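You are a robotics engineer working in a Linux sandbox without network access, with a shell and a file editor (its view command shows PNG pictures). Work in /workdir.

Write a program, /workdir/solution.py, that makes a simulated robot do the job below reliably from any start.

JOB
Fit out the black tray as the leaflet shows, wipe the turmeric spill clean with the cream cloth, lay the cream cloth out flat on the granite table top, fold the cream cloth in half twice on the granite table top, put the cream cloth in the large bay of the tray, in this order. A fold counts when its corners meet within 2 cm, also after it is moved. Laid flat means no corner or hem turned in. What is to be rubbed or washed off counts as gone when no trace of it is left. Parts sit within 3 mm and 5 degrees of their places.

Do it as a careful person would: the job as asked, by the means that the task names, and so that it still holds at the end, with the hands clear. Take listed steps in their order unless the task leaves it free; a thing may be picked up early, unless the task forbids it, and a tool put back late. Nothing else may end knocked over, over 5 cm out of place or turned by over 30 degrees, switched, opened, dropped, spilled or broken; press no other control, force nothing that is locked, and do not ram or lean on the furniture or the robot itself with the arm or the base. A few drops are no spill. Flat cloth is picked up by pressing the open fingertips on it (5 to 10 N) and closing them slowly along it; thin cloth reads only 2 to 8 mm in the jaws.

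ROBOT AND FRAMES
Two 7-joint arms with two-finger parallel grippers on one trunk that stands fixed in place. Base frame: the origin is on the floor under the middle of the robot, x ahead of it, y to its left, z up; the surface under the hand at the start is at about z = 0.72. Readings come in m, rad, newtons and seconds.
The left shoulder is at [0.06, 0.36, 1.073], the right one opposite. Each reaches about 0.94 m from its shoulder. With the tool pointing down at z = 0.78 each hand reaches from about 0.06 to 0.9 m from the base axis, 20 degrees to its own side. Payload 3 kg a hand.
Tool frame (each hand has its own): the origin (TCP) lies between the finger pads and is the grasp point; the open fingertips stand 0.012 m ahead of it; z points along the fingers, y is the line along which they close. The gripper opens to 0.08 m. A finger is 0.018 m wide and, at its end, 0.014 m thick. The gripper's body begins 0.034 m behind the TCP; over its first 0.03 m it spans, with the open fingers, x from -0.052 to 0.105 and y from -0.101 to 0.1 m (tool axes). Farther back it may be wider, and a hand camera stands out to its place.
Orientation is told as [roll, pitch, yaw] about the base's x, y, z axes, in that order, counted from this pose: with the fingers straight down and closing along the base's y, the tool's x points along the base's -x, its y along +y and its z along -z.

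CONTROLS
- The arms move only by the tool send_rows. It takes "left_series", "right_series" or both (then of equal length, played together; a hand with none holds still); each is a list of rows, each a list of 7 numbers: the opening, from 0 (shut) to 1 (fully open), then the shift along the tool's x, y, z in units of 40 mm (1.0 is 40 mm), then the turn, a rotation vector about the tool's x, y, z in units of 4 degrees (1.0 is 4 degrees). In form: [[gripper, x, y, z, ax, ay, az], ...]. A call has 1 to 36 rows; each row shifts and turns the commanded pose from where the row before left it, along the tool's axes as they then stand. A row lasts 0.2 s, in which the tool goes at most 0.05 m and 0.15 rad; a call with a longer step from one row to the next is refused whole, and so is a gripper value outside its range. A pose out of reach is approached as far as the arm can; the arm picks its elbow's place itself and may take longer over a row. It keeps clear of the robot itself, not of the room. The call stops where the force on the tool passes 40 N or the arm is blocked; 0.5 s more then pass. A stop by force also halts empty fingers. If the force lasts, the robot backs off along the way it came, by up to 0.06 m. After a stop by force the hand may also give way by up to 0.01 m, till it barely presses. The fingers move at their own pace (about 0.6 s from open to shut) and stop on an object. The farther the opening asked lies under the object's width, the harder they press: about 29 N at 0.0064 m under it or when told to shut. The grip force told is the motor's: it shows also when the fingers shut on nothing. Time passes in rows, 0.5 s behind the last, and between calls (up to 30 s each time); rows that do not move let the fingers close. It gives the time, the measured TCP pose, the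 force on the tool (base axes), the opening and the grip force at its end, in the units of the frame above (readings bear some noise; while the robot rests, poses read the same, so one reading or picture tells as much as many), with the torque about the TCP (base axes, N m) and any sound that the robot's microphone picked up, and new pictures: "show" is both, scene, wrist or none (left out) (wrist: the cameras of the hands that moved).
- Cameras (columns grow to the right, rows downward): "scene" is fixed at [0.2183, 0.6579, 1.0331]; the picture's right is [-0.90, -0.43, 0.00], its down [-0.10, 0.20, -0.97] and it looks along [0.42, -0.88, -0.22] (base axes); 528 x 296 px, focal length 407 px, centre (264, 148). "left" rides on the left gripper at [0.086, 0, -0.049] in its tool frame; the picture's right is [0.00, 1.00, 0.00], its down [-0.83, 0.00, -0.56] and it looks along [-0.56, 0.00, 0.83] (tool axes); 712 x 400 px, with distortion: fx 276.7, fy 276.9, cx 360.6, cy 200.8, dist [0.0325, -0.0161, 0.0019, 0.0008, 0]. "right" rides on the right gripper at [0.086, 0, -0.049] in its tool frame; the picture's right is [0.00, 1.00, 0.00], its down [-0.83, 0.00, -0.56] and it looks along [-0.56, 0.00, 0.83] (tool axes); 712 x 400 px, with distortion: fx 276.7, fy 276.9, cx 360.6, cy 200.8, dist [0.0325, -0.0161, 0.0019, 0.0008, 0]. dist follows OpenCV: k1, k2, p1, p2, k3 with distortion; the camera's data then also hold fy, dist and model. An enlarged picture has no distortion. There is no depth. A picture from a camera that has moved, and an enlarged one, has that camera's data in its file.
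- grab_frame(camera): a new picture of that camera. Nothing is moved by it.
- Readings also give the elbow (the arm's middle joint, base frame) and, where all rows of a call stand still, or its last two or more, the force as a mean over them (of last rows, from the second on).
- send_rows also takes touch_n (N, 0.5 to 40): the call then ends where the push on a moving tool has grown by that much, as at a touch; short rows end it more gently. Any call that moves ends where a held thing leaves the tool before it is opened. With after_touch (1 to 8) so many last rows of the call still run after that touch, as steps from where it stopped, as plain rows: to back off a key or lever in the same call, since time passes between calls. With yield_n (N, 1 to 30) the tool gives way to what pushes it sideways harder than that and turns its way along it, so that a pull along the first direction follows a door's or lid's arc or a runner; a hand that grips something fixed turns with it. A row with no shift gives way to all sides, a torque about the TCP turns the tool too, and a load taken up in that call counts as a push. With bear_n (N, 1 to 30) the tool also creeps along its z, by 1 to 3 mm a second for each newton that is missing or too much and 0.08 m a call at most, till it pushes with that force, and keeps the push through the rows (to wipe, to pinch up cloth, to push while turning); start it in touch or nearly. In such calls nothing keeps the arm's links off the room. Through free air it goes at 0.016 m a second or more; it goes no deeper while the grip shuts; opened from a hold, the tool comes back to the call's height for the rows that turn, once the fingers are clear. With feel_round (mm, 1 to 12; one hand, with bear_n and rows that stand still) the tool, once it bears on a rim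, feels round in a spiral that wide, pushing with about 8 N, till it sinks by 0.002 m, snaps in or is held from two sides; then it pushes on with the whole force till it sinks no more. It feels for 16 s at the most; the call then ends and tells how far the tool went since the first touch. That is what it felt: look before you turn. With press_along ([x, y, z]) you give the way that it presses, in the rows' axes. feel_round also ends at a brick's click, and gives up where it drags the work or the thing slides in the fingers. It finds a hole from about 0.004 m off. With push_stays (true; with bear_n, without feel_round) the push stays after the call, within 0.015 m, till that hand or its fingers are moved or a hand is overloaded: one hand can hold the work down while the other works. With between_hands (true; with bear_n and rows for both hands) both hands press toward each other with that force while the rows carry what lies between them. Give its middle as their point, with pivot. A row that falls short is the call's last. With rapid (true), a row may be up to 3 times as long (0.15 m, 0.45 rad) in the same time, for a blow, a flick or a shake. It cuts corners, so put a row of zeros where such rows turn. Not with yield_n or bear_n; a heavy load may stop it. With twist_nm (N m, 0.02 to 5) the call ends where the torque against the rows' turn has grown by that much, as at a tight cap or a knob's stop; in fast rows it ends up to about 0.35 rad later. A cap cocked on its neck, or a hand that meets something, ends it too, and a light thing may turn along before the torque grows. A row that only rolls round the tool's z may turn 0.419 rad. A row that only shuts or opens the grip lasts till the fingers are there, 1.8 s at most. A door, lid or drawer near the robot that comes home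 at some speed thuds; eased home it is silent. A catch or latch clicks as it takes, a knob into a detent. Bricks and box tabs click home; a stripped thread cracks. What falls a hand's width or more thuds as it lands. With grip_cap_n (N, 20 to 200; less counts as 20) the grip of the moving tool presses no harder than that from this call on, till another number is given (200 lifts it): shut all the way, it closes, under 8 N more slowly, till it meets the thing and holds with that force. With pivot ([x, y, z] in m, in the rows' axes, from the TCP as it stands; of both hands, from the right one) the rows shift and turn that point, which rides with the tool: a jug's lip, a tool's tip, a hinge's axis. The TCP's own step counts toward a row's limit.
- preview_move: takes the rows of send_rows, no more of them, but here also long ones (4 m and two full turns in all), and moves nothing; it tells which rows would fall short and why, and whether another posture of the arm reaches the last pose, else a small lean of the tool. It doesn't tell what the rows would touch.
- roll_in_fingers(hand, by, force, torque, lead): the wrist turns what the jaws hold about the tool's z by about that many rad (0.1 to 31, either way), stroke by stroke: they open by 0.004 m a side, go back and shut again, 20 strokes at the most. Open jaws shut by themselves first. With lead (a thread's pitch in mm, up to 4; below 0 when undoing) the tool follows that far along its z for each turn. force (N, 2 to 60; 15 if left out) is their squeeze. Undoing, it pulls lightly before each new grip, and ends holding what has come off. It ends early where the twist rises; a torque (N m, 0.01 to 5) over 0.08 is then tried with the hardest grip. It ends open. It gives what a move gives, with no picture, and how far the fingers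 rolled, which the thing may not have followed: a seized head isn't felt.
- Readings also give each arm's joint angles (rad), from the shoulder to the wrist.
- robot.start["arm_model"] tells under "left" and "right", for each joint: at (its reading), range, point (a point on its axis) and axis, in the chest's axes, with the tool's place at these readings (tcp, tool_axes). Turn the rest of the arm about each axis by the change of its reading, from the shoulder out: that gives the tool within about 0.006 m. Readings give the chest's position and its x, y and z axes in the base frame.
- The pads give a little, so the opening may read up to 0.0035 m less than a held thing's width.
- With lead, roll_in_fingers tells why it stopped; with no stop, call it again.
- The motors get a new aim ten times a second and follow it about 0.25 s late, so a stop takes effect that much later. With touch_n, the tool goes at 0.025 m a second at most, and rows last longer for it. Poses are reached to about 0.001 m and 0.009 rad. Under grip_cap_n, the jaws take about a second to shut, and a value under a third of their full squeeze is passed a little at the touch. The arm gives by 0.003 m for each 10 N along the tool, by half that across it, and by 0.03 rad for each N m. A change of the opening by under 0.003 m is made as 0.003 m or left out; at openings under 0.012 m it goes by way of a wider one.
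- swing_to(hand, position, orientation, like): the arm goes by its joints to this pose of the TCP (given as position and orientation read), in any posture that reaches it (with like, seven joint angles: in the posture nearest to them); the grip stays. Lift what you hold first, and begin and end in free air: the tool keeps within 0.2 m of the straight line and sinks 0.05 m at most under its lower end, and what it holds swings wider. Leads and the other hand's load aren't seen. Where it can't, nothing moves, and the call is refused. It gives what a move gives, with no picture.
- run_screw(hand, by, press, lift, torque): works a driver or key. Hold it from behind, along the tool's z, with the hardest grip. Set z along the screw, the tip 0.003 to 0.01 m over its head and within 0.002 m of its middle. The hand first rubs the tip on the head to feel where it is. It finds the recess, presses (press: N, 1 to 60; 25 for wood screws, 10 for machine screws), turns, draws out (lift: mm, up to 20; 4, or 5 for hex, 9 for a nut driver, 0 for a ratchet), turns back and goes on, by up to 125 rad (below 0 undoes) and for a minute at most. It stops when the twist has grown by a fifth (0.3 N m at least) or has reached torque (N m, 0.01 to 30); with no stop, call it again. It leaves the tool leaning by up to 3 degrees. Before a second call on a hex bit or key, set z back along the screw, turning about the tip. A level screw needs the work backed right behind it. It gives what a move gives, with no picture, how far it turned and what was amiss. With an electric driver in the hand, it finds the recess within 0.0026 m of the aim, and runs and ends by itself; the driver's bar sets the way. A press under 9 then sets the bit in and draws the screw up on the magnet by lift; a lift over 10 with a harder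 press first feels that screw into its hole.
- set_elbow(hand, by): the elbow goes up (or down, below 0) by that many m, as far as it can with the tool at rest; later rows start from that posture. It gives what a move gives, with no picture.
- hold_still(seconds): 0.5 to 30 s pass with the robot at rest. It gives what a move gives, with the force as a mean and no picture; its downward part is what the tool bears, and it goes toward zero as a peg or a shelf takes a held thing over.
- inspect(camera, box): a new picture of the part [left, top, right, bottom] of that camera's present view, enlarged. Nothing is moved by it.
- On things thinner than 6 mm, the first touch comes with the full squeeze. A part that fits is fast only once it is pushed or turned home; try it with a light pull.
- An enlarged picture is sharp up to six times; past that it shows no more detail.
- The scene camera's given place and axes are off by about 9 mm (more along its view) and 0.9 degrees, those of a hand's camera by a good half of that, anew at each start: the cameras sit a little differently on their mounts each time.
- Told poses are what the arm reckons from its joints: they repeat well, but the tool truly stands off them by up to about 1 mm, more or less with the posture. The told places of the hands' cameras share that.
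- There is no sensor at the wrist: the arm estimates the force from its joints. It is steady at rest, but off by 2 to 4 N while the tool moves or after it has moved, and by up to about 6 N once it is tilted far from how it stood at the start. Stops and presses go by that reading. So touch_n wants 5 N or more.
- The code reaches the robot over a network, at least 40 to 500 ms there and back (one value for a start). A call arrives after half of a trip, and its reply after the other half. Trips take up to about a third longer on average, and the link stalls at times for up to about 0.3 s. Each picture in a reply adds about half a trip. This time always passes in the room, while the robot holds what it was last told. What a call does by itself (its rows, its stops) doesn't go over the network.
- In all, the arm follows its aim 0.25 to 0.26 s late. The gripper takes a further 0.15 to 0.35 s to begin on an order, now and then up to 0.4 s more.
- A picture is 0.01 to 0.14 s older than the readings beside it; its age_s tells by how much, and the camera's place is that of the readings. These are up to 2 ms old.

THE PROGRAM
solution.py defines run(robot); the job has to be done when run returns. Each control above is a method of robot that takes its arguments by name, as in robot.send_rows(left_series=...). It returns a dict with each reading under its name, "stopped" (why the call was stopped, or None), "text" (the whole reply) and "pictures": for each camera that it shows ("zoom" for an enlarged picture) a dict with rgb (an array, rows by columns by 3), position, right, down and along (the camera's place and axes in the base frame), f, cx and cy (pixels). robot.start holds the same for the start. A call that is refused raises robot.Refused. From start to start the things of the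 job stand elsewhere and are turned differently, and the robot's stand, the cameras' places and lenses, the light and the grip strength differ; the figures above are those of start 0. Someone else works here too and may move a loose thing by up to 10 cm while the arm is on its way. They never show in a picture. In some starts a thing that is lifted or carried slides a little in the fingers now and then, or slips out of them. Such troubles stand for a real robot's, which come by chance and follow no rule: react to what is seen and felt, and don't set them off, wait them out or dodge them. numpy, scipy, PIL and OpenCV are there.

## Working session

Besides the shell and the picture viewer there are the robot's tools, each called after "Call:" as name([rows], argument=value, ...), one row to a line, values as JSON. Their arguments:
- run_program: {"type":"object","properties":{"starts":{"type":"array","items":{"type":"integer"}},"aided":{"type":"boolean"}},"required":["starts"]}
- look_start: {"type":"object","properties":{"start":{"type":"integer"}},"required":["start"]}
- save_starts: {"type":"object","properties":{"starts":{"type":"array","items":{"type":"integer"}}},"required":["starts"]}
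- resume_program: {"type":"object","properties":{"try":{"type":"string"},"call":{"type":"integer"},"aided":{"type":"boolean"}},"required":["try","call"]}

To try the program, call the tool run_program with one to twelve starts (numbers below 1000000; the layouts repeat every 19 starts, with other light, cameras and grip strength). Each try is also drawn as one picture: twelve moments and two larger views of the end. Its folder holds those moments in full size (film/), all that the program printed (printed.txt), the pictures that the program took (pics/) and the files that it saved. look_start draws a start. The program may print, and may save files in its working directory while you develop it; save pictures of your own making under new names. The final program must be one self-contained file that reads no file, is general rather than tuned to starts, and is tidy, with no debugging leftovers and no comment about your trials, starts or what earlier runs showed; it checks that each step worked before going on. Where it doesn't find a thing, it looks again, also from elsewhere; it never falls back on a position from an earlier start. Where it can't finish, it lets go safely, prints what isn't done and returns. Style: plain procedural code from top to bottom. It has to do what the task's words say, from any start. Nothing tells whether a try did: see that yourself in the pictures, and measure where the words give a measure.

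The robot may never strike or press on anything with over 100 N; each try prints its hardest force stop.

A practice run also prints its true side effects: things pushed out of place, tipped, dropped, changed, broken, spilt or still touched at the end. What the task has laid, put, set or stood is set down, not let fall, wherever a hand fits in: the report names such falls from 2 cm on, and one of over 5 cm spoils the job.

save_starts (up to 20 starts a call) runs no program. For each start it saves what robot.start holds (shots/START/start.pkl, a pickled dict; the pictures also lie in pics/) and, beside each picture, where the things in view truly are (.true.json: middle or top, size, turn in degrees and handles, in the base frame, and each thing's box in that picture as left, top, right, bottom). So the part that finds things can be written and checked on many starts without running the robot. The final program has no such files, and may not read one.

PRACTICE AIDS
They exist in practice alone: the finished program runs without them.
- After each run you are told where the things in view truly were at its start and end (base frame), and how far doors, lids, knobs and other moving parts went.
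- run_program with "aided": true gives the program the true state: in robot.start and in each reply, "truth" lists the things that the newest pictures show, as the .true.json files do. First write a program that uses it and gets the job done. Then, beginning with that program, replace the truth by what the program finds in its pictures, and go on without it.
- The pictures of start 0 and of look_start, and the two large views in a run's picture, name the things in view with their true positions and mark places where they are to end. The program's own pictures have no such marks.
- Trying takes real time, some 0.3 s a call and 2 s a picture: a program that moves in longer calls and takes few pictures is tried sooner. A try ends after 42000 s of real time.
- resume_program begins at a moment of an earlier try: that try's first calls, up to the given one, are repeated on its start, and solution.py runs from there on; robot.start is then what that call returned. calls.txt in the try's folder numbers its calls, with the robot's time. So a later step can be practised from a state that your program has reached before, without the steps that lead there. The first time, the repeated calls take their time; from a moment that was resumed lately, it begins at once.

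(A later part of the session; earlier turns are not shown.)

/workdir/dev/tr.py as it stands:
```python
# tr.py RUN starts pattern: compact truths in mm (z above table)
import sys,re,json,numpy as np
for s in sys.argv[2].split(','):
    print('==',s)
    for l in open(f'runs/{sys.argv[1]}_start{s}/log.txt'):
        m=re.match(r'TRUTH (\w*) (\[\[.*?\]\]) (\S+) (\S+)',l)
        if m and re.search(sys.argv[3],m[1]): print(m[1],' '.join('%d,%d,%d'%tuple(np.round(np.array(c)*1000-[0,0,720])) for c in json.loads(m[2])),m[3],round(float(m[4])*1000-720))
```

View /workdir/view/a.png

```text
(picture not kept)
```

```bash
cd /workdir && ls && cat src/10_base.py
```

```text
__pycache__
dev
pics
runs
shots
solution.py
src
start0
view
"""Fit out the tray, wipe up the spill, then spread, fold and stow the cloth."""

import cv2
import numpy as np
from scipy import ndimage
from scipy.optimize import least_squares
from scipy.spatial.transform import Rotation

HANDS = ("left", "right")
SIDE = {"left": 1.0, "right": -1.0}
OTHER = {"left": "right", "right": "left"}
TABLE = 0.72                # height of the table top
TIP = 0.012                 # fingertips ahead of the TCP
JAW = 0.08                  # full opening
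TRAVEL = TABLE + 0.16       # TCP height that clears everything but the leaflet
UP = np.array([0.0, 0.0, 1.0])

state = {}                  # the robot, its last reading and what has been seen so far


# ---------------------------------------------------------------- geometry

def unit(vector):
    vector = np.asarray(vector, float)
    return vector / max(np.linalg.norm(vector), 1e-9)


def heading(vector):
    return float(np.arctan2(vector[1], vector[0]))


def direction(angle):
    return np.array([np.cos(angle), np.sin(angle)])


def left_of(vector):
    return np.array([-vector[1], vector[0]])


def wrap(angle, period=2 * np.pi):
    return (angle + period / 2) % period - period / 2


def at(xy, z):
    return np.array([xy[0], xy[1], z], float)


def spin(yaw):
    return Rotation.from_euler("z", yaw).as_matrix()


def tool(yaw=0.0, lean=0.0):
    """Tool axes: fingers down, leant toward the camera's side, then turned by yaw."""
    return spin(yaw) @ Rotation.from_euler("y", lean).as_matrix() @ np.diag([-1.0, 1.0, -1.0])


def tool_yaw(axes):
    return heading(axes[:, 1]) - np.pi / 2


def shoulder(hand):
    return np.array([0.06, 0.36 * SIDE[hand], 1.073])


def wrist_twist(hand, position, yaw):
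    """How far the last joint stands from the middle of its range."""
    return wrap(yaw - heading(at(position, 0) - shoulder(hand)) + SIDE[hand] * np.pi / 4)


def reachable(hand, position, axes):
    to_flange = position - 0.207 * axes[:, 2] - shoulder(hand)
    along = to_flange @ axes[:, 2]
    across = np.linalg.norm(to_flange - along * axes[:, 2])
    stretch = np.hypot(along, across - 0.088)
    return 0.2 < stretch < 0.705 and abs(wrist_twist(hand, position, tool_yaw(axes))) < 2.55


def easy_yaw(hand, position, yaw):
    """Of a yaw and its opposite, the one that is easier on the wrist."""
    return min((yaw, yaw + np.pi), key=lambda y: abs(wrist_twist(hand, position, y)))


# ---------------------------------------------------------------- motion

def pose(hand):
    reading = state["reading"]
    turn = Rotation.from_euler("xyz", reading[hand + "_orientation"]).as_matrix()
    return np.array(reading[hand + "_position"], float), turn @ tool()


def opening(hand):
    return state["reading"][hand + "_grip_width"]


def force(hand):
    return np.array(state["reading"][hand + "_contact_force"], float)


def play(tracks, **options):
    """Take each hand through its list of (position, axes[, opening]), one pose a row."""
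    series = {}
    for hand, track in tracks.items():
        position, axes = pose(hand)
        rows = []
        for point in track:
            if len(point) > 2:
                state["grip"][hand] = point[2]
            shift = axes.T @ (point[0] - position) / 0.04
            turn = np.degrees(Rotation.from_matrix(axes.T @ point[1]).as_rotvec()) / 4
            grip = float(np.clip(state["grip"][hand] / JAW, 0, 1))
            rows.append([grip] + shift.tolist() + turn.tolist())
            position, axes = point[:2]
        series[hand + "_series"] = rows
    for first in range(0, len(rows), 36):
        batch = {name: every[first:first + 36] for name, every in series.items()}
        state["reading"] = state["robot"].send_rows(**batch, **options)
        if state["reading"]["stopped"] or "out of reach" in state["reading"]["text"]:
            return False
    return True


def between(hand, start, goal, shares):
    """Poses on the straight way between two poses; the wrist turns within its range."""
    yaws = [tool_yaw(axes) for _, axes in (start, goal)]
    bearings = [heading(position - shoulder(hand)) for position, _ in (start, goal)]
    turn = (wrist_twist(hand, goal[0], yaws[1]) + bearings[1]
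            - wrist_twist(hand, start[0], yaws[0]) - bearings[0])
    tilt = Rotation.from_matrix((spin(turn) @ start[1]).T @ goal[1]).as_rotvec()
    poses = [(start[0] + share * (goal[0] - start[0]),
              spin(share * turn) @ start[1] @ Rotation.from_rotvec(share * tilt).as_matrix())
             for share in shares]
    return poses, abs(turn) + np.linalg.norm(tilt)


def follow(paths, speed=0.2, settle=0, **options):
    """Take the hands together through equally many waypoints (position, axes)."""
    tracks = {hand: [pose(hand)] for hand in paths}
    for goals in zip(*paths.values()):
        count = 1
        for hand, goal in zip(paths, goals):
            start = tracks[hand][-1]
            count = max(count, np.linalg.norm(goal[0] - start[0]) / (0.2 * speed),
                        between(hand, start, goal, [])[1] / 0.14)
        count = int(np.ceil(count))
        for hand, goal in zip(paths, goals):
            shares = np.arange(1, count + 1) / count
            tracks[hand] += between(hand, tracks[hand][-1], goal, shares)[0]
    return play({hand: track[1:] + track[-1:] * settle for hand, track in tracks.items()},
                **options)


def move(hand, position, axes=None, speed=0.2, **options):
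    axes = pose(hand)[1] if axes is None else axes
    return follow({hand: [(np.asarray(position, float), axes)]}, speed, **options)


def rise(hand, height, speed=0.2):
    position = pose(hand)[0]
    if position[2] < height - 0.005:
        move(hand, at(position, height), speed=speed)


def set_jaws(hands, width, rows=3, **options):
    """Change the opening evenly over some rows, with the hands at rest."""
    tracks = {}
    for hand in hands:
        widths = np.linspace(opening(hand), width, rows + 1)[1:].tolist() + [width] * 2
        tracks[hand] = [(*pose(hand), w) for w in widths]
    return play(tracks, **options)


# ---------------------------------------------------------------- cameras

def make_view(picture, mount, grey):
    """A picture with its corrected camera; colours are scaled so that the granite reads 1."""
    axes = np.array([picture["right"], picture["down"], picture["along"]], float).T
    matrix = np.array([[picture["f"], 0, picture["cx"]],
                       [0, picture.get("fy", picture["f"]), picture["cy"]], [0, 0, 1.0]])
    return {"rgb": (picture["rgb"] / grey).astype(np.float32),
            "position": np.array(picture["position"], float) + axes @ mount[:3],
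            "axes": axes @ Rotation.from_rotvec(mount[3:6]).as_matrix(),
            "matrix": matrix, "dist": np.array(picture.get("dist", np.zeros(5)), float)}


def hand_view(hand, picture):
    view = make_view(picture, state["mount"][hand], state["grey"][hand])
    view["clear"] = ~finger_shade(view, hand)
    return view


def look(hand):
    return hand_view(hand, state["robot"].grab_frame(camera=hand)["pictures"][hand])


def project(view, points):
    local = (np.asarray(points) - view["position"]) @ view["axes"]
    depth = np.maximum(local[..., 2], 1e-3)
    x, y = local[..., 0] / depth, local[..., 1] / depth
    square = np.minimum(x * x + y * y, 3.0)
    k1, k2, p1, p2 = view["dist"][:4]
    radial = 1 + k1 * square + k2 * square ** 2
    u, v = np.clip(x, -2, 2), np.clip(y, -2, 2)
    x = x * radial + 2 * p1 * u * v + p2 * (square + 2 * u * u)
    y = y * radial + p1 * (square + 2 * v * v) + 2 * p2 * u * v
    matrix = view["matrix"]
    return np.stack([x * matrix[0, 0] + matrix[0, 2], y * matrix[1, 1] + matrix[1, 2]], -1)


def cast(view, pixels, z):
    """Where the rays through some pixels meet the level z."""
    pixels = np.asarray(pixels, float).reshape(-1, 1, 2)
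    flat = cv2.undistortPoints(pixels, view["matrix"], view["dist"]).reshape(-1, 2)
    rays = np.c_[flat, np.ones(len(flat))] @ view["axes"].T
    reach = (z - view["position"][2]) / np.minimum(rays[:, 2], -1e-3)
    return view["position"] + rays * reach[:, None]


def make_grid(centre, half, step):
    """A map of part of the table: rows run along x, columns along y."""
    half = np.ones(2) * half
    return {"origin": np.asarray(centre[:2], float) - half, "step": step,
            "shape": tuple(np.round(2 * half / step).astype(int) + 1)}


def to_world(grid, cells):
    return grid["origin"] + np.asarray(cells, float) * grid["step"]


def to_cells(grid, points):
    return (np.asarray(points, float)[..., :2] - grid["origin"]) / grid["step"]


def grid_points(grid):
    return to_world(grid, np.moveaxis(np.indices(grid["shape"]), 0, -1))


def sample(view, points):
    """The colours at an array of world points, and which of these points are in sight."""
    pixels = project(view, points).astype(np.float32)
    clear = view.get("clear", np.ones(view["rgb"].shape[:2], bool)).astype(np.float32)
    seen = cv2.remap(clear, pixels, None, cv2.INTER_LINEAR) > 0.99
    return cv2.remap(view["rgb"], pixels, None, cv2.INTER_LINEAR), seen


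def top_view(view, grid, z=TABLE):
    return sample(view, np.dstack([grid_points(grid), np.full(grid["shape"], z)]))


def box_corners(low, high):
    return np.array([[x, y, z] for x in (low[0], high[0]) for y in (low[1], high[1])
                     for z in (low[2], high[2])])


def silhouette(view, points):
    """The pixels covered by the convex body with these corners."""
    mask = np.zeros(view["rgb"].shape[:2], np.uint8)
    pixels = np.clip(project(view, points), -5000, 5000).astype(np.int32)
    cv2.fillConvexPoly(mask, cv2.convexHull(pixels), 1)
    return mask > 0


def finger_shade(view, hand):
    """The pixels that a hand's own fingers cover."""
    position, axes = pose(hand)
    inner = opening(hand) / 2
    finger = np.vstack([box_corners((-0.011, inner - 0.001, -0.012), (0.011, inner + 0.017, 0.013)),
                        box_corners((-0.012, inner, -0.032), (0.012, inner + 0.028, -0.022))])
    return np.logical_or(*[silhouette(view, position + (finger * [1, side, 1]) @ axes.T)
                           for side in (1, -1)])


def blobs(mask, least=1):
    """The connected patches of a mask with at least so many pixels, largest first."""
    labels, _ = ndimage.label(mask, np.ones((3, 3)))
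    sizes = np.bincount(labels.ravel())[1:]
    return [labels == i + 1 for i in np.argsort(-sizes)[:12] if sizes[i] >= least]


def morph(mask, operation, radius):
    disc = cv2.getStructuringElement(cv2.MORPH_ELLIPSE, (2 * radius + 1, 2 * radius + 1))
    return cv2.morphologyEx(mask.astype(np.uint8), operation, disc) > 0


def blur(image, sigma):
    return cv2.GaussianBlur(image.astype(np.float32), (0, 0), sigma)


def match_speckle(views, grid):
    """Pixel pairs that show the same speck of granite in two views."""
    maps = []
    for view in views:
        rgb, seen = top_view(view, grid)
        grey = rgb.mean(2) / np.median(rgb[seen])
        maps.append((blur(grey, 1) - blur(grey, 5), seen))
    half, slack = 18, 24
    reach = half + slack
    pairs = []
    for row in range(reach, grid["shape"][0] - reach, 24):
        for column in range(reach, grid["shape"][1] - reach, 24):
            patch = np.s_[row - half:row + half + 1, column - half:column + half + 1]
            around = np.s_[row - reach:row + reach + 1, column - reach:column + reach + 1]
            if not all(seen[patch].all() for _, seen in maps) or maps[0][0][patch].std() > 0.09:
                continue
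            score = cv2.matchTemplate(maps[1][0][around], maps[0][0][patch], cv2.TM_CCOEFF_NORMED)
            i, j = np.unravel_index(score.argmax(), score.shape)
            if score[i, j] < 0.5 or min(i, j) == 0 or max(i, j) == 2 * slack:
                continue
            fine = [0.5 * (a - c) / (a - 2 * b + c - 1e-9)
                    for a, b, c in (score[i - 1:i + 2, j], score[i, j - 1:j + 2])]
            cells = [(row, column), (row + i - slack + fine[0], column + j - slack + fine[1])]
            pairs.append([project(view, at(to_world(grid, cell), TABLE))
                          for view, cell in zip(views, cells)])
    return np.array(pairs).reshape(-1, 2, 2)


def fit_mount(pictures, centre):
    """The shift and turn of a camera on its mount, and the granite's colour in it."""
    grid = make_grid(centre, 0.3, 0.001)
    views = [make_view(picture, np.zeros(6), 1.0) for picture in pictures]
    matches = {(a, b): match_speckle((views[a], views[b]), grid)
               for b in range(len(views)) for a in range(b)}
    matches = {key: pairs for key, pairs in matches.items() if len(pairs)}
    if sum(len(pairs) for pairs in matches.values()) < 40:
        raise RuntimeError("the hand cameras show too little of the table to be calibrated")
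    # Unknown are the mount, the table's height and the arm's own small error in each view.
    spread = np.array([0.005] * 3 + [0.007] * 3 + [0.001]
                      + ([0.0005] * 3 + [0.0015] * 3) * len(pictures))

    def misfit(guess):
        trial = [make_view({**picture, "rgb": np.zeros(3)}, guess[:6] + error, 1.0)
                 for picture, error in zip(pictures, guess[7:].reshape(-1, 6))]
        z = TABLE + guess[6]
        gaps = [(cast(trial[a], pairs[:, 0], z) - cast(trial[b], pairs[:, 1], z))[:, :2].ravel()
                for (a, b), pairs in matches.items()]
        return np.r_[weights * np.concatenate(gaps) / 0.0007, guess / spread], np.concatenate(gaps)

    guess, weights = np.zeros(len(spread)), 0.05
    for tolerance in (0.004, 0.002, 0.001, 0.0005, 0.0005):
        guess = least_squares(lambda g: misfit(g)[0], guess, x_scale=spread, max_nfev=4).x
        weights = 1 / (1 + (misfit(guess)[1] / tolerance) ** 2)
    guess[:3] -= guess[6] * views[0]["axes"][2]
    rgb, seen = top_view(views[0], make_grid((0.55, 0.0), (0.15, 0.45), 0.003))
    colours = rgb[seen]
    level = colours.sum(1) / np.median(colours.sum(1))
    return guess[:6], np.median(colours[abs(level - 1) < 0.25], axis=0)
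```

```bash
cd /workdir && cat dev/xl2.py && cat dev/y3.py && cat dev/v.sh dev/r.sh dev/exp.py
```

```text
def tilted(A,d,a):
    return Rotation.from_rotvec(a*at(left_of(d),0)).as_matrix()@A
def pinch(G,w=0.05,F=8,hover=0.79):
    for h in G: state['grip'][h]=w; rise(h,hover)
    follow({h:[(at(p,hover),A)] for h,(p,A) in G.items()})
    follow({h:[(at(p,0.738),A)] for h,(p,A) in G.items()},speed=0.08,settle=1)
    play({h:[(at(p,pose(h)[0][2]),A)]*6 for h,(p,A) in G.items()},bear_n=F)
    for _ in range(3):
        if set_jaws(list(G),0.0,rows=int(np.ceil(max(opening(h) for h in G)/0.006))+1,bear_n=F): break
    log('WIDTH',*[opening(h) for h in G])
    return min(opening(h) for h in G)
def two(pl,pr,w=0.045,F=8):
    y=heading(pl-pr)-np.pi/2
    return pinch({'left':(pl,tool(y-np.pi/2)),'right':(pr,tool(y+np.pi/2))},w,F)>0.001
def bar(H,P,speed=0.2,settle=0):
    "waypoints (xy,z,way,span,lean)"
    return follow({h:[(at(np.array(p)+SIDE[h]*s/2*direction(a+np.pi/2),z),tilted(tool(a-SIDE[h]*np.pi/2),direction(a),l)) for p,z,a,s,l in P] for h in H},speed,settle)
def barnow(H):
    if len(H)==1: return pose(H[0])[0][:2],tool_yaw(pose(H[0])[1])+SIDE[H[0]]*np.pi/2,0
    l,r=pose('left')[0],pose('right')[0]; m=(l+r)/2
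    return m[:2],heading(l-r)-np.pi/2,np.linalg.norm(l-r)+0.002
def corners2(l,r,a=0.028,b=0.016):
    e=unit(l-r); n=-left_of(e)
    return l-b*e+a*n,r+b*e+a*n
def down(h,p,A,z,w=0.0):
    state['grip'][h]=w; rise(h,0.79); move(h,at(p,0.79),A); move(h,at(p,z),speed=0.08,settle=1)
def sweep(h,p,d,L,z=0.737):
    down(h,p,tool(easy_yaw(h,p,heading(d))),z,0.004); move(h,at(p+L*d,z),speed=0.12); rise(h,0.8)
def topshot(Y,tag,X=0.52):
    follow({'left':[(np.array([X,Y+0.03,1.0]),tool(-0.0,0.3))],'right':[(np.array([0.42,-0.22,0.9]),tool(1.2))]},settle=1)
    return cloth_truth(tag,'left')[:,:2]
def slide(h,p,q,turn,w=0.06,F=8):
    y0=heading(p-shoulder(h)[:2])-SIDE[h]*np.pi/4-turn/2
    down(h,p,tool(y0),0.738,w); play({h:[pose(h)]*5},bear_n=F)
    move(h,at(q,pose(h)[0][2]),tool(y0+turn),speed=0.12,bear_n=F); rise(h,0.8)
def stretch(Y=0.13,lean=0.3,zend=0.75,wopen=0.04):
    H=HANDS; p,a,s=barnow(H)
    if not bar(H,[(p+0.05*direction(a),0.88,a,s,0),((0.46,Y),1.08,0,s,0),((0.33,Y),1.08,0,s,0)],settle=4): raise RuntimeError('lost')
    bar(H,[((0.37,Y),1.045,0,s,0),((0.45,Y),0.99,0,s,0),((0.65,Y),zend+0.03,0,s,lean),((0.685,Y),zend,0,s,lean)])
    set_jaws(H,wopen,rows=1); bar(H,[((0.71,Y),0.82,0,s,lean/2)],0.12)
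    return topshot(Y,'free')
def drape(H,end,way,l,tag,lean=0.15,zend=0.745,floor=TABLE,run_in=0.08,wopen=0.06):
    p,a,s=barnow(H); d=direction(way); end=np.array(end); z=floor+TIP+l
    p0=end-(l+0.03+run_in)*d
    bar(H,[(p,z+0.015,a,s,0)],0.12)
    bar(H,[(p0,z+0.015,way,s,0)],0.15,settle=3); cloth_truth('hung'+tag)
    bar(H,[(p0+run_in*d,z-0.015,way,s,0),(end-0.025*d,zend+0.015,way,s,lean),(end,zend,way,s,lean)],0.12); cloth_truth('laid'+tag,H[-1])
    set_jaws(H,wopen,rows=1); bar(H,[(end+0.005*d,zend+0.075,way,s,0)],0.1)
def smooth(l,r,z,back=0.07,inset=0.012):
    "stroke outward over the far corners l, r"
    a=heading(l-r)-np.pi/2; d=direction(a); p=(l+r)/2; s=np.linalg.norm(l-r)-2*inset
    for h in HANDS: state['grip'][h]=0.0; rise(h,0.79)
    bar(HANDS,[(p-back*d,0.79,a,s,0)],0.15); bar(HANDS,[(p-back*d,z+0.001,a,s,0)],0.08,settle=1)
    bar(HANDS,[(p-back*d,z,a,s,0),(p+0.012*d,z,a,s,0),(p+0.02*d,z+0.01,a,s,0)],0.07); bar(HANDS,[(p+0.02*d,0.8,a,s,0)])
def foldover(goal,way,bite,H,lean=0.3,zend=0.752,wopen=0.08,tag=''):
    p,t,s=barnow(HANDS); d=direction(way); g=goal-bite*d; z=0.735
    P=[(p+(g-p)*u,zz,t+(way-t)*u,s,lean*u) for u,zz in ((0.1,z+0.45*H),(0.3,z+0.88*H),(0.55,z+H),(0.8,z+0.68*H),(1,zend))]
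    if not bar(HANDS,P[:2],0.12): return False
    cloth_truth('up'+tag,'left')
    if not bar(HANDS,P[2:],0.12,settle=1): return False
    cloth_truth('laid'+tag,'left')
    set_jaws(HANDS,wopen,rows=1); bar(HANDS,[(g+0.01*d,0.8,way,s,lean/2)],0.1)
    return True
def unpinch(h,w,z=0.742):
    move(h,at(pose(h)[0],z),speed=0.06,settle=1); play({h:[pose(h)]*5},bear_n=6)
    set_jaws([h],w,rows=5,bear_n=6); rise(h,0.81,0.1)
def wedge_grip(h,tip,out,a=0.025):
    "camera outside the corner, looking in along the bisector"
    return tip-a*out,tool(heading(-out))
def close_anchored(G,F=8,step=0.006):
    "G: hand -> direction toward the finger that stays"
    for _ in range(3):
        n=int(np.ceil(max(opening(h) for h in G)/step))+1
        T={h:[(pose(h)[0]+at(d,0)*opening(h)/2*np.clip((i-0.5)/n,0,1),pose(h)[1],opening(h)*max(0,1-i/n)) for i in range(1,n+3)] for h,d in G.items()}
        if play(T,bear_n=F): break
    log('WIDTH',*[opening(h) for h in G])
def land(G,w,F=8,hover=0.79,z=0.738):
    for h in G: state['grip'][h]=w; rise(h,hover)
    follow({h:[(at(p,hover),A)] for h,(p,A) in G.items()})
    follow({h:[(at(p,z),A)] for h,(p,A) in G.items()},speed=0.08,settle=1)
    play({h:[(at(p,pose(h)[0][2]),A)]*6 for h,(p,A) in G.items()},bear_n=F)
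def strip():
    c=cloth_truth('start')[:,:2]; n,f=(c[1]+c[2])/2,(c[0]+c[3])/2
    if n[0]>f[0]: n,f=f,n
    d=unit(f-n); return n,f,d,left_of(d)
def both(tag):
    look('right'); return cloth_truth(tag,'left')[:,:2]
def final(f,tag='end'):
    for h in HANDS: rise(h,0.82); state['grip'][h]=JAW
    follow({'left':[(at(f+[0.0,-0.04],0.86),tool(0,0.3))],'right':[(np.array([0.42,-0.22,0.9]),tool(1.2))]},settle=1); return cloth_truth(tag,'left')[:,:2]
def spread(G,d,roll=0.06,F=6,n=6):
    "rear finger pins, front finger strokes by opening; G: hand -> start of the closed tips"
    G={h:(p,tilted(tool(heading(d)-SIDE[h]*np.pi/2),d,-roll)) for h,p in G.items()}
    land(G,0.0,F,z=0.74)
    play({h:[(pose(h)[0]+at(d,0)*0.04*min(1,i/n),pose(h)[1],JAW*min(1,i/n)) for i in range(1,n+3)] for h in G},bear_n=F)
    follow({h:[(pose(h)[0]+at(d*x,z),pose(h)[1]) for x,z in ((0,0.004),(0.025,0.006),(0.03,0.055))] for h in G},0.1)
def fold2(H,n,d,e,w,a,roll,lean,zend,b):
    G={h:(n+a*d-b[h]*e,tilted(tool(heading(d)-SIDE[h]*np.pi/2),d,-roll)) for h in H}
    land(G,w,8,z=0.74); close_anchored({h:d for h in H}); c=cloth_truth('pinched')[:,:2]; f=(c[1]+c[2])/2
    p,t,s=barnow(H); g=p+(f-n)-2*(a+w/2)*d+0.004*d; z=0.735; Hh=0.075
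    P=[(p+(g-p)*u,zz,t,s,lean*u) for u,zz in ((0.1,z+0.45*Hh),(0.3,z+0.88*Hh),(0.55,z+Hh),(0.8,z+0.75*Hh),(1,zend))]
    bar(H,P,0.12,settle=1); cloth_truth('laid','left')
    set_jaws(H,0.08,rows=1); bar(H,[(g+0.01*d,0.8,t,s,0)],0.1); cloth_truth('rel','left')
    return f
def run(robot):
    variant(robot); n,f,d,e=strip(); H=HANDS if TWO else ('left',)
    f=fold2(H,n,d,e,W,A_,ROLL,LEAN,ZEND,{'left':B_,'right':0.143})
    if OPEN=='s3': spread({'left':f-0.015*e-0.1*d,'right':f-0.14*e-0.1*d},d)
    else:
        p=f-0.078*e; a=heading(d)
        for h in HANDS: state['grip'][h]=0
        bar(HANDS,[(p-0.1*d,0.79,a,0.125,0)]); bar(HANDS,[(p-0.1*d,0.739,a,0.125,0)],0.08,settle=2)
        play({h:[(pose(h)[0]+at(0.12*d,0),pose(h)[1])]*2 for h in HANDS},rapid=True); bar(HANDS,[(p,0.79,a,0.125,0)])
    c=cloth_truth('opened','left')[:,:2]; final(c[1]-[0.04,0.03])
#!/bin/bash
# v.sh FILE 'params': build an experiment with parameters
echo "KIND='end';W=0.078;A_=0.04;ROLL=0;F_=8;ANCHOR=0;STEP=0.006;$2" > /tmp/p.py; python dev/exp.py dev/xl2.py /tmp/p.py dev/$1.py >/dev/null
#!/bin/bash
# r.sh: summary of the newest resumed run
d=$(ls -d runs/* | tail -1); r=${d#runs/}; echo $r; python dev/tr.py ${r%%_*} ${r#*start} . | tail -n +2; grep -E "WIDTH|stopped in|reach|Error|NOTE" $d/log.txt | sed 's/.*stopped in/stopped in/; s/; the commanded.*//' | sed "s,.*out of reach.*,REACH," | cut -c1-140
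# exp.py EXP.py...: development build for cloth-only experiments; variant = index of the start in 38,57,...
import sys,pickle,subprocess
K=[pickle.load(open(f'shots/{19*k}/start.pkl','rb'))['left_position'] for k in range(2,14)]
open('/tmp/res.py','w').write('''

def variant(robot):
    begin(robot)
    for h in HANDS: state['mount'][h]=np.zeros(6); state['grey'][h]=np.ones(3)*85
    return int(np.linalg.norm(np.array(%r)-robot.start['left_position'],axis=1).argmin())
def cloth_truth(tag='',cam='scene'):
    r=state['robot'].grab_frame(camera=cam); t=state['robot'].T['cream cloth']
    log('TRUTH',tag,t['own_corners'],t['lies_open'],t['top_z'],{k:v for k,v in t.items() if k not in ('centre','own_corners','lies_open','top_z','name','corners')} or '', '' if any('cloth' in x['name'] for x in r['truth']) else 'STALE')
    return np.array(t['own_corners'])
'''%[list(map(float,k)) for k in K]+''.join(open(f).read() for f in sys.argv[1:]))
subprocess.run(['dev/build.sh','/tmp/res.py'])
```

```bash
cd /workdir && cat src/20_find.py
```

```text
# ---------------------------------------------------------------- finding rigid things

# Sizes, how deep the fingertips take each part, and its seat in the tray's frame,
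# whose origin lies on the table under the tray's middle and whose x points to the small bay.
PARTS = {
    "rack": {"size": (0.110, 0.052, 0.028), "depth": 0.009, "seat": (0.115, 0.037, 0.004)},
    "tub": {"size": (0.052, 0.052, 0.044), "depth": 0.015, "seat": (0.115, -0.063, 0.004)},
    "scourer": {"size": (0.095, 0.050, 0.020), "depth": 0.014, "seat": (0.115, 0.037, 0.032)},
}
TRAY_SIZE = np.array([0.32, 0.21, 0.026])
LARGE_BAY = np.array([-0.0425, 0.0, 0.004])
PINS = np.array([[0.115, 0.077, 0.015], [0.115, -0.003, 0.015]])
RING, RING_RADIUS = np.array([0.115, -0.063, 0.014]), 0.0308
LEAFLET_HALF, LEAFLET_SLOPE, LEAFLET_DEPTH, LEAFLET_HEIGHT = 0.21, 0.5, 0.195, 0.265

# Hue range in degrees, least saturation, least brightness.
COLOURS = {"rack": (40, 56, 0.45, 0.25), "tub": (66, 100, 0.38, 0.6),
           "scourer": (104, 150, 0.28, 0.12), "red": (335, 368, 0.45, 0.25)}


def hsv_of(rgb):
    return np.moveaxis(cv2.cvtColor(blur(rgb, 0.8), cv2.COLOR_RGB2HSV), 2, 0)


def coloured(rgb, name):
    hue, saturation, value = hsv_of(rgb)
    low, high, least_saturation, least_value = COLOURS[name]
    return ((hue - low) % 360 < high - low) & (saturation > least_saturation) & (value > least_value)


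def frame_on_table(xy, yaw):
    return at(xy, TABLE), spin(yaw)


def placed(frame, points):
    return frame[0] + np.asarray(points) @ frame[1].T


def within(frame, points):
    return (np.asarray(points) - frame[0]) @ frame[1]


def circle(radius, z=0.0, count=48):
    angles = np.arange(count) * 2 * np.pi / count
    return np.c_[radius * np.cos(angles), radius * np.sin(angles), np.full(count, z)]


def standing_box(size, margin=0.0):
    half = np.array(size[:2]) / 2 + margin
    return box_corners((-half[0], -half[1], 0), (half[0], half[1], size[2] + margin))


def find_leaflet(views):
    """The frame at the middle of the leaflet's front edge, with x pointing into it."""
    grid = make_grid((0.87, 0.0), (0.15, 0.6), 0.002)
    edge = np.zeros(grid["shape"], bool)
    for view in views:
        rgb, seen = top_view(view, grid)
        _, saturation, value = hsv_of(rgb)
        white = morph(seen & (value > 1.4) & (saturation < 0.125), cv2.MORPH_CLOSE, 1)
        for patch in blobs(white, 600):
            edge |= patch & (np.cumsum(patch, 0) == 1) & np.roll(seen, 2, 0)
    edge = to_world(grid, np.argwhere(edge.T)[:, ::-1])
    lines = [np.polyfit((a[1], b[1]), (a[0], b[0]), 1)
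             for a in edge[::10] for b in edge[::10] if b[1] - a[1] > 0.1]
    edge = max((edge[abs(np.polyval(line, edge[:, 1]) - edge[:, 0]) < 0.004] for line in lines),
               key=len, default=edge[:0])
    edge = max((edge[abs(edge[:, 1] - y) < LEAFLET_HALF + 0.01] for y in edge[:, 1]),
               key=len, default=edge)
    if len(edge) < 100 or np.ptp(edge[:, 1]) < 1.7 * LEAFLET_HALF:
        return None
    slope, offset = np.polyfit(edge[:, 1], edge[:, 0], 1)
    middle = (edge[0, 1] + edge[-1, 1]) / 2
    return frame_on_table((slope * middle + offset - 0.003, middle), -np.arctan(slope))


def leaflet_shade(view, margin=0.0):
    corners = [(x, side * (LEAFLET_HALF + margin), z) for side in (1, -1) for x, z in
               ((-margin, 0), (LEAFLET_DEPTH + margin, 0),
                (LEAFLET_SLOPE * LEAFLET_HEIGHT - margin, LEAFLET_HEIGHT + margin))]
    corners = placed(state["leaflet"], corners)
    edges = np.concatenate([np.linspace(a, b, 12) for a in corners for b in corners])
    ahead = edges[(edges - view["position"]) @ view["axes"][:, 2] > 0.03]
    return silhouette(view, ahead) if len(ahead) else np.zeros(view["rgb"].shape[:2], bool)


def leaflet_gap(points):
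    """How far each point lies outside the leaflet and its stand."""
    x, y, z = np.moveaxis(within(state["leaflet"], points), -1, 0)
    front = (LEAFLET_SLOPE * z - x) / np.hypot(1, LEAFLET_SLOPE)
    return np.max([front, abs(y) - LEAFLET_HALF - 0.005, z - LEAFLET_HEIGHT], axis=0)


def box_gap(frame, size, points):
    """How far each point lies outside a box that stands on a frame."""
    half = np.array(size) / 2
    return (abs(within(frame, points) - half * UP) - half).max(-1)


def brightness(view, points):
    rgb, seen = sample(view, np.asarray(points)[None])
    return np.where(seen[0], rgb[0].mean(1), np.nan)


def find_tray(view):
    """The tray's frame, roughly, from its dark outline and the light ring in its small bay."""
    grid = make_grid((0.62, -0.15), (0.38, 0.65), 0.002)
    rgb, seen = top_view(view, grid, TABLE + 0.018)
    _, saturation, value = hsv_of(rgb)
    dark = ndimage.binary_fill_holes(morph(seen & (value < 0.62) & (saturation < 0.3),
                                           cv2.MORPH_CLOSE, 2))
    for patch in blobs(morph(dark, cv2.MORPH_OPEN, 12), 10000):
        centre, sides, angle = cv2.minAreaRect(np.argwhere(patch).astype(np.float32))
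        if np.abs(np.sort(sides)[::-1] * grid["step"] - TRAY_SIZE[:2]).max() > 0.045:
            continue
        yaw = np.radians(angle + (90 if sides[0] < sides[1] else 0))
        frames = [frame_on_table(to_world(grid, centre), yaw + turn) for turn in (0, np.pi)]
        disc = np.vstack([circle(radius) for radius in np.arange(0.01, 0.034, 0.002)])
        ridges = {**view, "rgb": cv2.morphologyEx(view["rgb"], cv2.MORPH_TOPHAT, np.ones((7, 7)))}
        return max(frames, key=lambda f: np.nansum(brightness(ridges, placed(f, RING + disc)) ** 2))
    return None


def refine_tray(view, tray):
    """The tray's frame from a close view of its pins and ring."""
    grid = make_grid(placed(tray, PINS[1]), 0.15, 0.0005)
    rgb, seen = top_view(view, grid, TABLE + PINS[0, 2])
    grey = np.log(np.clip(rgb.mean(2), 0.25, 1.0))
    radii = np.hypot(*(np.indices((151, 151)) - 75)) * grid["step"]

    def contrast(light, dark):
        kernel = light / light.sum() - dark / dark.sum()
        return np.where(seen, cv2.filter2D(grey, -1, kernel.astype(np.float32)), -1)

    def peak(score, near, radius):
        close = np.linalg.norm(grid_points(grid) - near[:2], axis=2) < radius
        best = score[close].max()
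        top = blobs(close & (score > 0.9 * best)) if best > 0.15 else []
        return to_world(grid, np.argwhere(top[0]).mean(0)) if top else None

    ring_score = contrast(abs(radii - RING_RADIUS + 0.001) < 0.001,
                          abs(radii - RING_RADIUS - 0.001) < 0.001)
    pin_score = contrast(radii < 0.0035, abs(radii - 0.0055) < 0.0015)
    ring = peak(ring_score, placed(tray, RING), 0.025)
    if ring is None:
        return None
    shift = at(ring - placed(tray, RING)[:2], 0)
    pins = [peak(pin_score, placed(tray, pin) + shift, 0.012) for pin in PINS]
    if any(pin is None for pin in pins):
        return None
    found = np.array(pins + [cast(view, project(view, at(ring, TABLE + PINS[0, 2])),
                                  TABLE + RING[2])[0, :2]])
    model = np.vstack([PINS, RING])
    yaw = heading(found[0] - found[2]) - np.pi / 2
    origins = found - (model @ spin(yaw).T)[:, :2]
    log("tray", origins, np.degrees(yaw))
    if np.abs(origins - origins.mean(0)).max() > 0.002:
        return None
    return frame_on_table(origins.mean(0), yaw)


def tray_in_place(view, tray):
    """Whether the tray's rim, seen from above it, still runs where its frame says."""
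    steps = []
    for along, out in ((0, 1), (1, 0)):
        for side in (1, -1):
            rim = np.tile(TRAY_SIZE * [side / 2, side / 2, 1], (40, 1))
            rim[:, along] = np.linspace(-1, 1, 40) * (TRAY_SIZE[along] / 2 - 0.025)
            across = 0.0035 * side * np.eye(3)[out]
            step = (brightness(view, placed(tray, rim + across))
                    - brightness(view, placed(tray, rim - across)))
            steps.append(step[np.isfinite(step)])
    log("rim", [(len(s), np.round(np.median(s), 2)) for s in steps if len(s)])
    return all(np.median(step) > 0.12 for step in steps if len(step) >= 10)


def part_model(name, view, frame):
    """Points whose outline is that of the part's coloured patch."""
    if name == "rack":
        return standing_box(PARTS[name]["size"])
    if name == "scourer":
        round_off = 0.004
        core = standing_box(np.array(PARTS[name]["size"]) - 2 * round_off) + round_off * UP
        ball = [unit(step - 1) for step in np.indices((3, 3, 3)).reshape(3, -1).T]
        return (core[:, None] + round_off * np.array(ball)).reshape(-1, 3)
    # The soap lies a little under the tub's rim, which hides its near side.
    radius, rim, soap = 0.023, PARTS[name]["size"][2], 0.040
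    eye = within(frame, view["position"])
    visible = []
    for level, other in ((rim, soap), (soap, rim)):
        points = circle(radius, level, 72)
        crossing = eye + (points - eye) * (other - eye[2]) / (level - eye[2])
        visible.append(points[np.linalg.norm(crossing[:, :2], axis=1) <= radius])
    return np.vstack(visible)


def fit_outline(view, patch, name, frame, freedom):
    """Shift and turn a frame, by about `freedom` at most, till the part covers the patch."""
    ways = circle(1.0, count=72)[:, :2]
    pixels = np.argwhere(patch & ~morph(patch, cv2.MORPH_ERODE, 1) | patch & border(patch))[:, ::-1]
    spans = pixels @ ways.T
    outermost = pixels[spans.argmax(0)]
    hidden = morph(~view["clear"] | border(patch), cv2.MORPH_DILATE, 3)
    cut = hidden[outermost[:, 1], outermost[:, 0]]
    top = PARTS[name]["size"][2] * UP
    model = part_model(name, view, frame)
    spread = np.r_[freedom, 0.5]

    def moved(change):
        axes = frame[1] @ Rotation.from_rotvec(change[3:6]).as_matrix()
        return placed(frame, top + change[:3]) - axes @ top, axes

    def misfit(change):
        gap = (project(view, placed(moved(change), model)) @ ways.T).max(0) + change[6] - spans.max(0)
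        return np.r_[np.where(cut, np.minimum(gap, 0), gap), change / spread]

    fit = least_squares(misfit, np.zeros(7), x_scale=spread, loss="soft_l1",
                        bounds=(-4 * spread, 4 * spread))
    result = moved(fit.x)
    metres_per_pixel = np.linalg.norm(result[0] - view["position"]) / view["matrix"][0, 0]
    return result, float(np.sqrt(np.mean(fit.fun[:72] ** 2)) * metres_per_pixel), cut.mean()


def border(image):
    return np.pad(np.zeros(np.array(image.shape[:2]) - 2, bool), 1, constant_values=True)


def part_patches(view, name):
    mask = morph(coloured(view["rgb"], name) & view["clear"], cv2.MORPH_CLOSE, 2)
    return blobs(morph(mask, cv2.MORPH_OPEN, 1), 120)


def find_part(view, name, level=TABLE):
    """The frame under a part that stands upright on about the given level."""
    size = PARTS[name]["size"]
    best, least = None, 0.004
    for patch in part_patches(view, name)[:4]:
        pixels = np.argwhere(patch)[:, ::-1]
        points = cast(view, pixels, level + size[2])[:, :2]
        centre, sides, angle = cv2.minAreaRect(points.astype(np.float32))
        if leaflet_shade(view)[patch].all() and within(state["leaflet"], at(centre, 0))[0] > -0.02:
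            continue
        frame = at(centre, level), spin(np.radians(angle + (90 if sides[0] < sides[1] else 0)))
        frame, error, cut = fit_outline(view, patch, name, frame,
                                        (0.03, 0.03, 1e-5, 1e-4, 1e-4, 1e-4 if name == "tub" else 0.3))
        log("  part", name, frame[0], round(np.degrees(heading(frame[1][:, 0])), 1), round(error * 1000, 2), round(cut, 2))
        if error < least and cut < 0.35:
            best, least = frame, error
    return best
```

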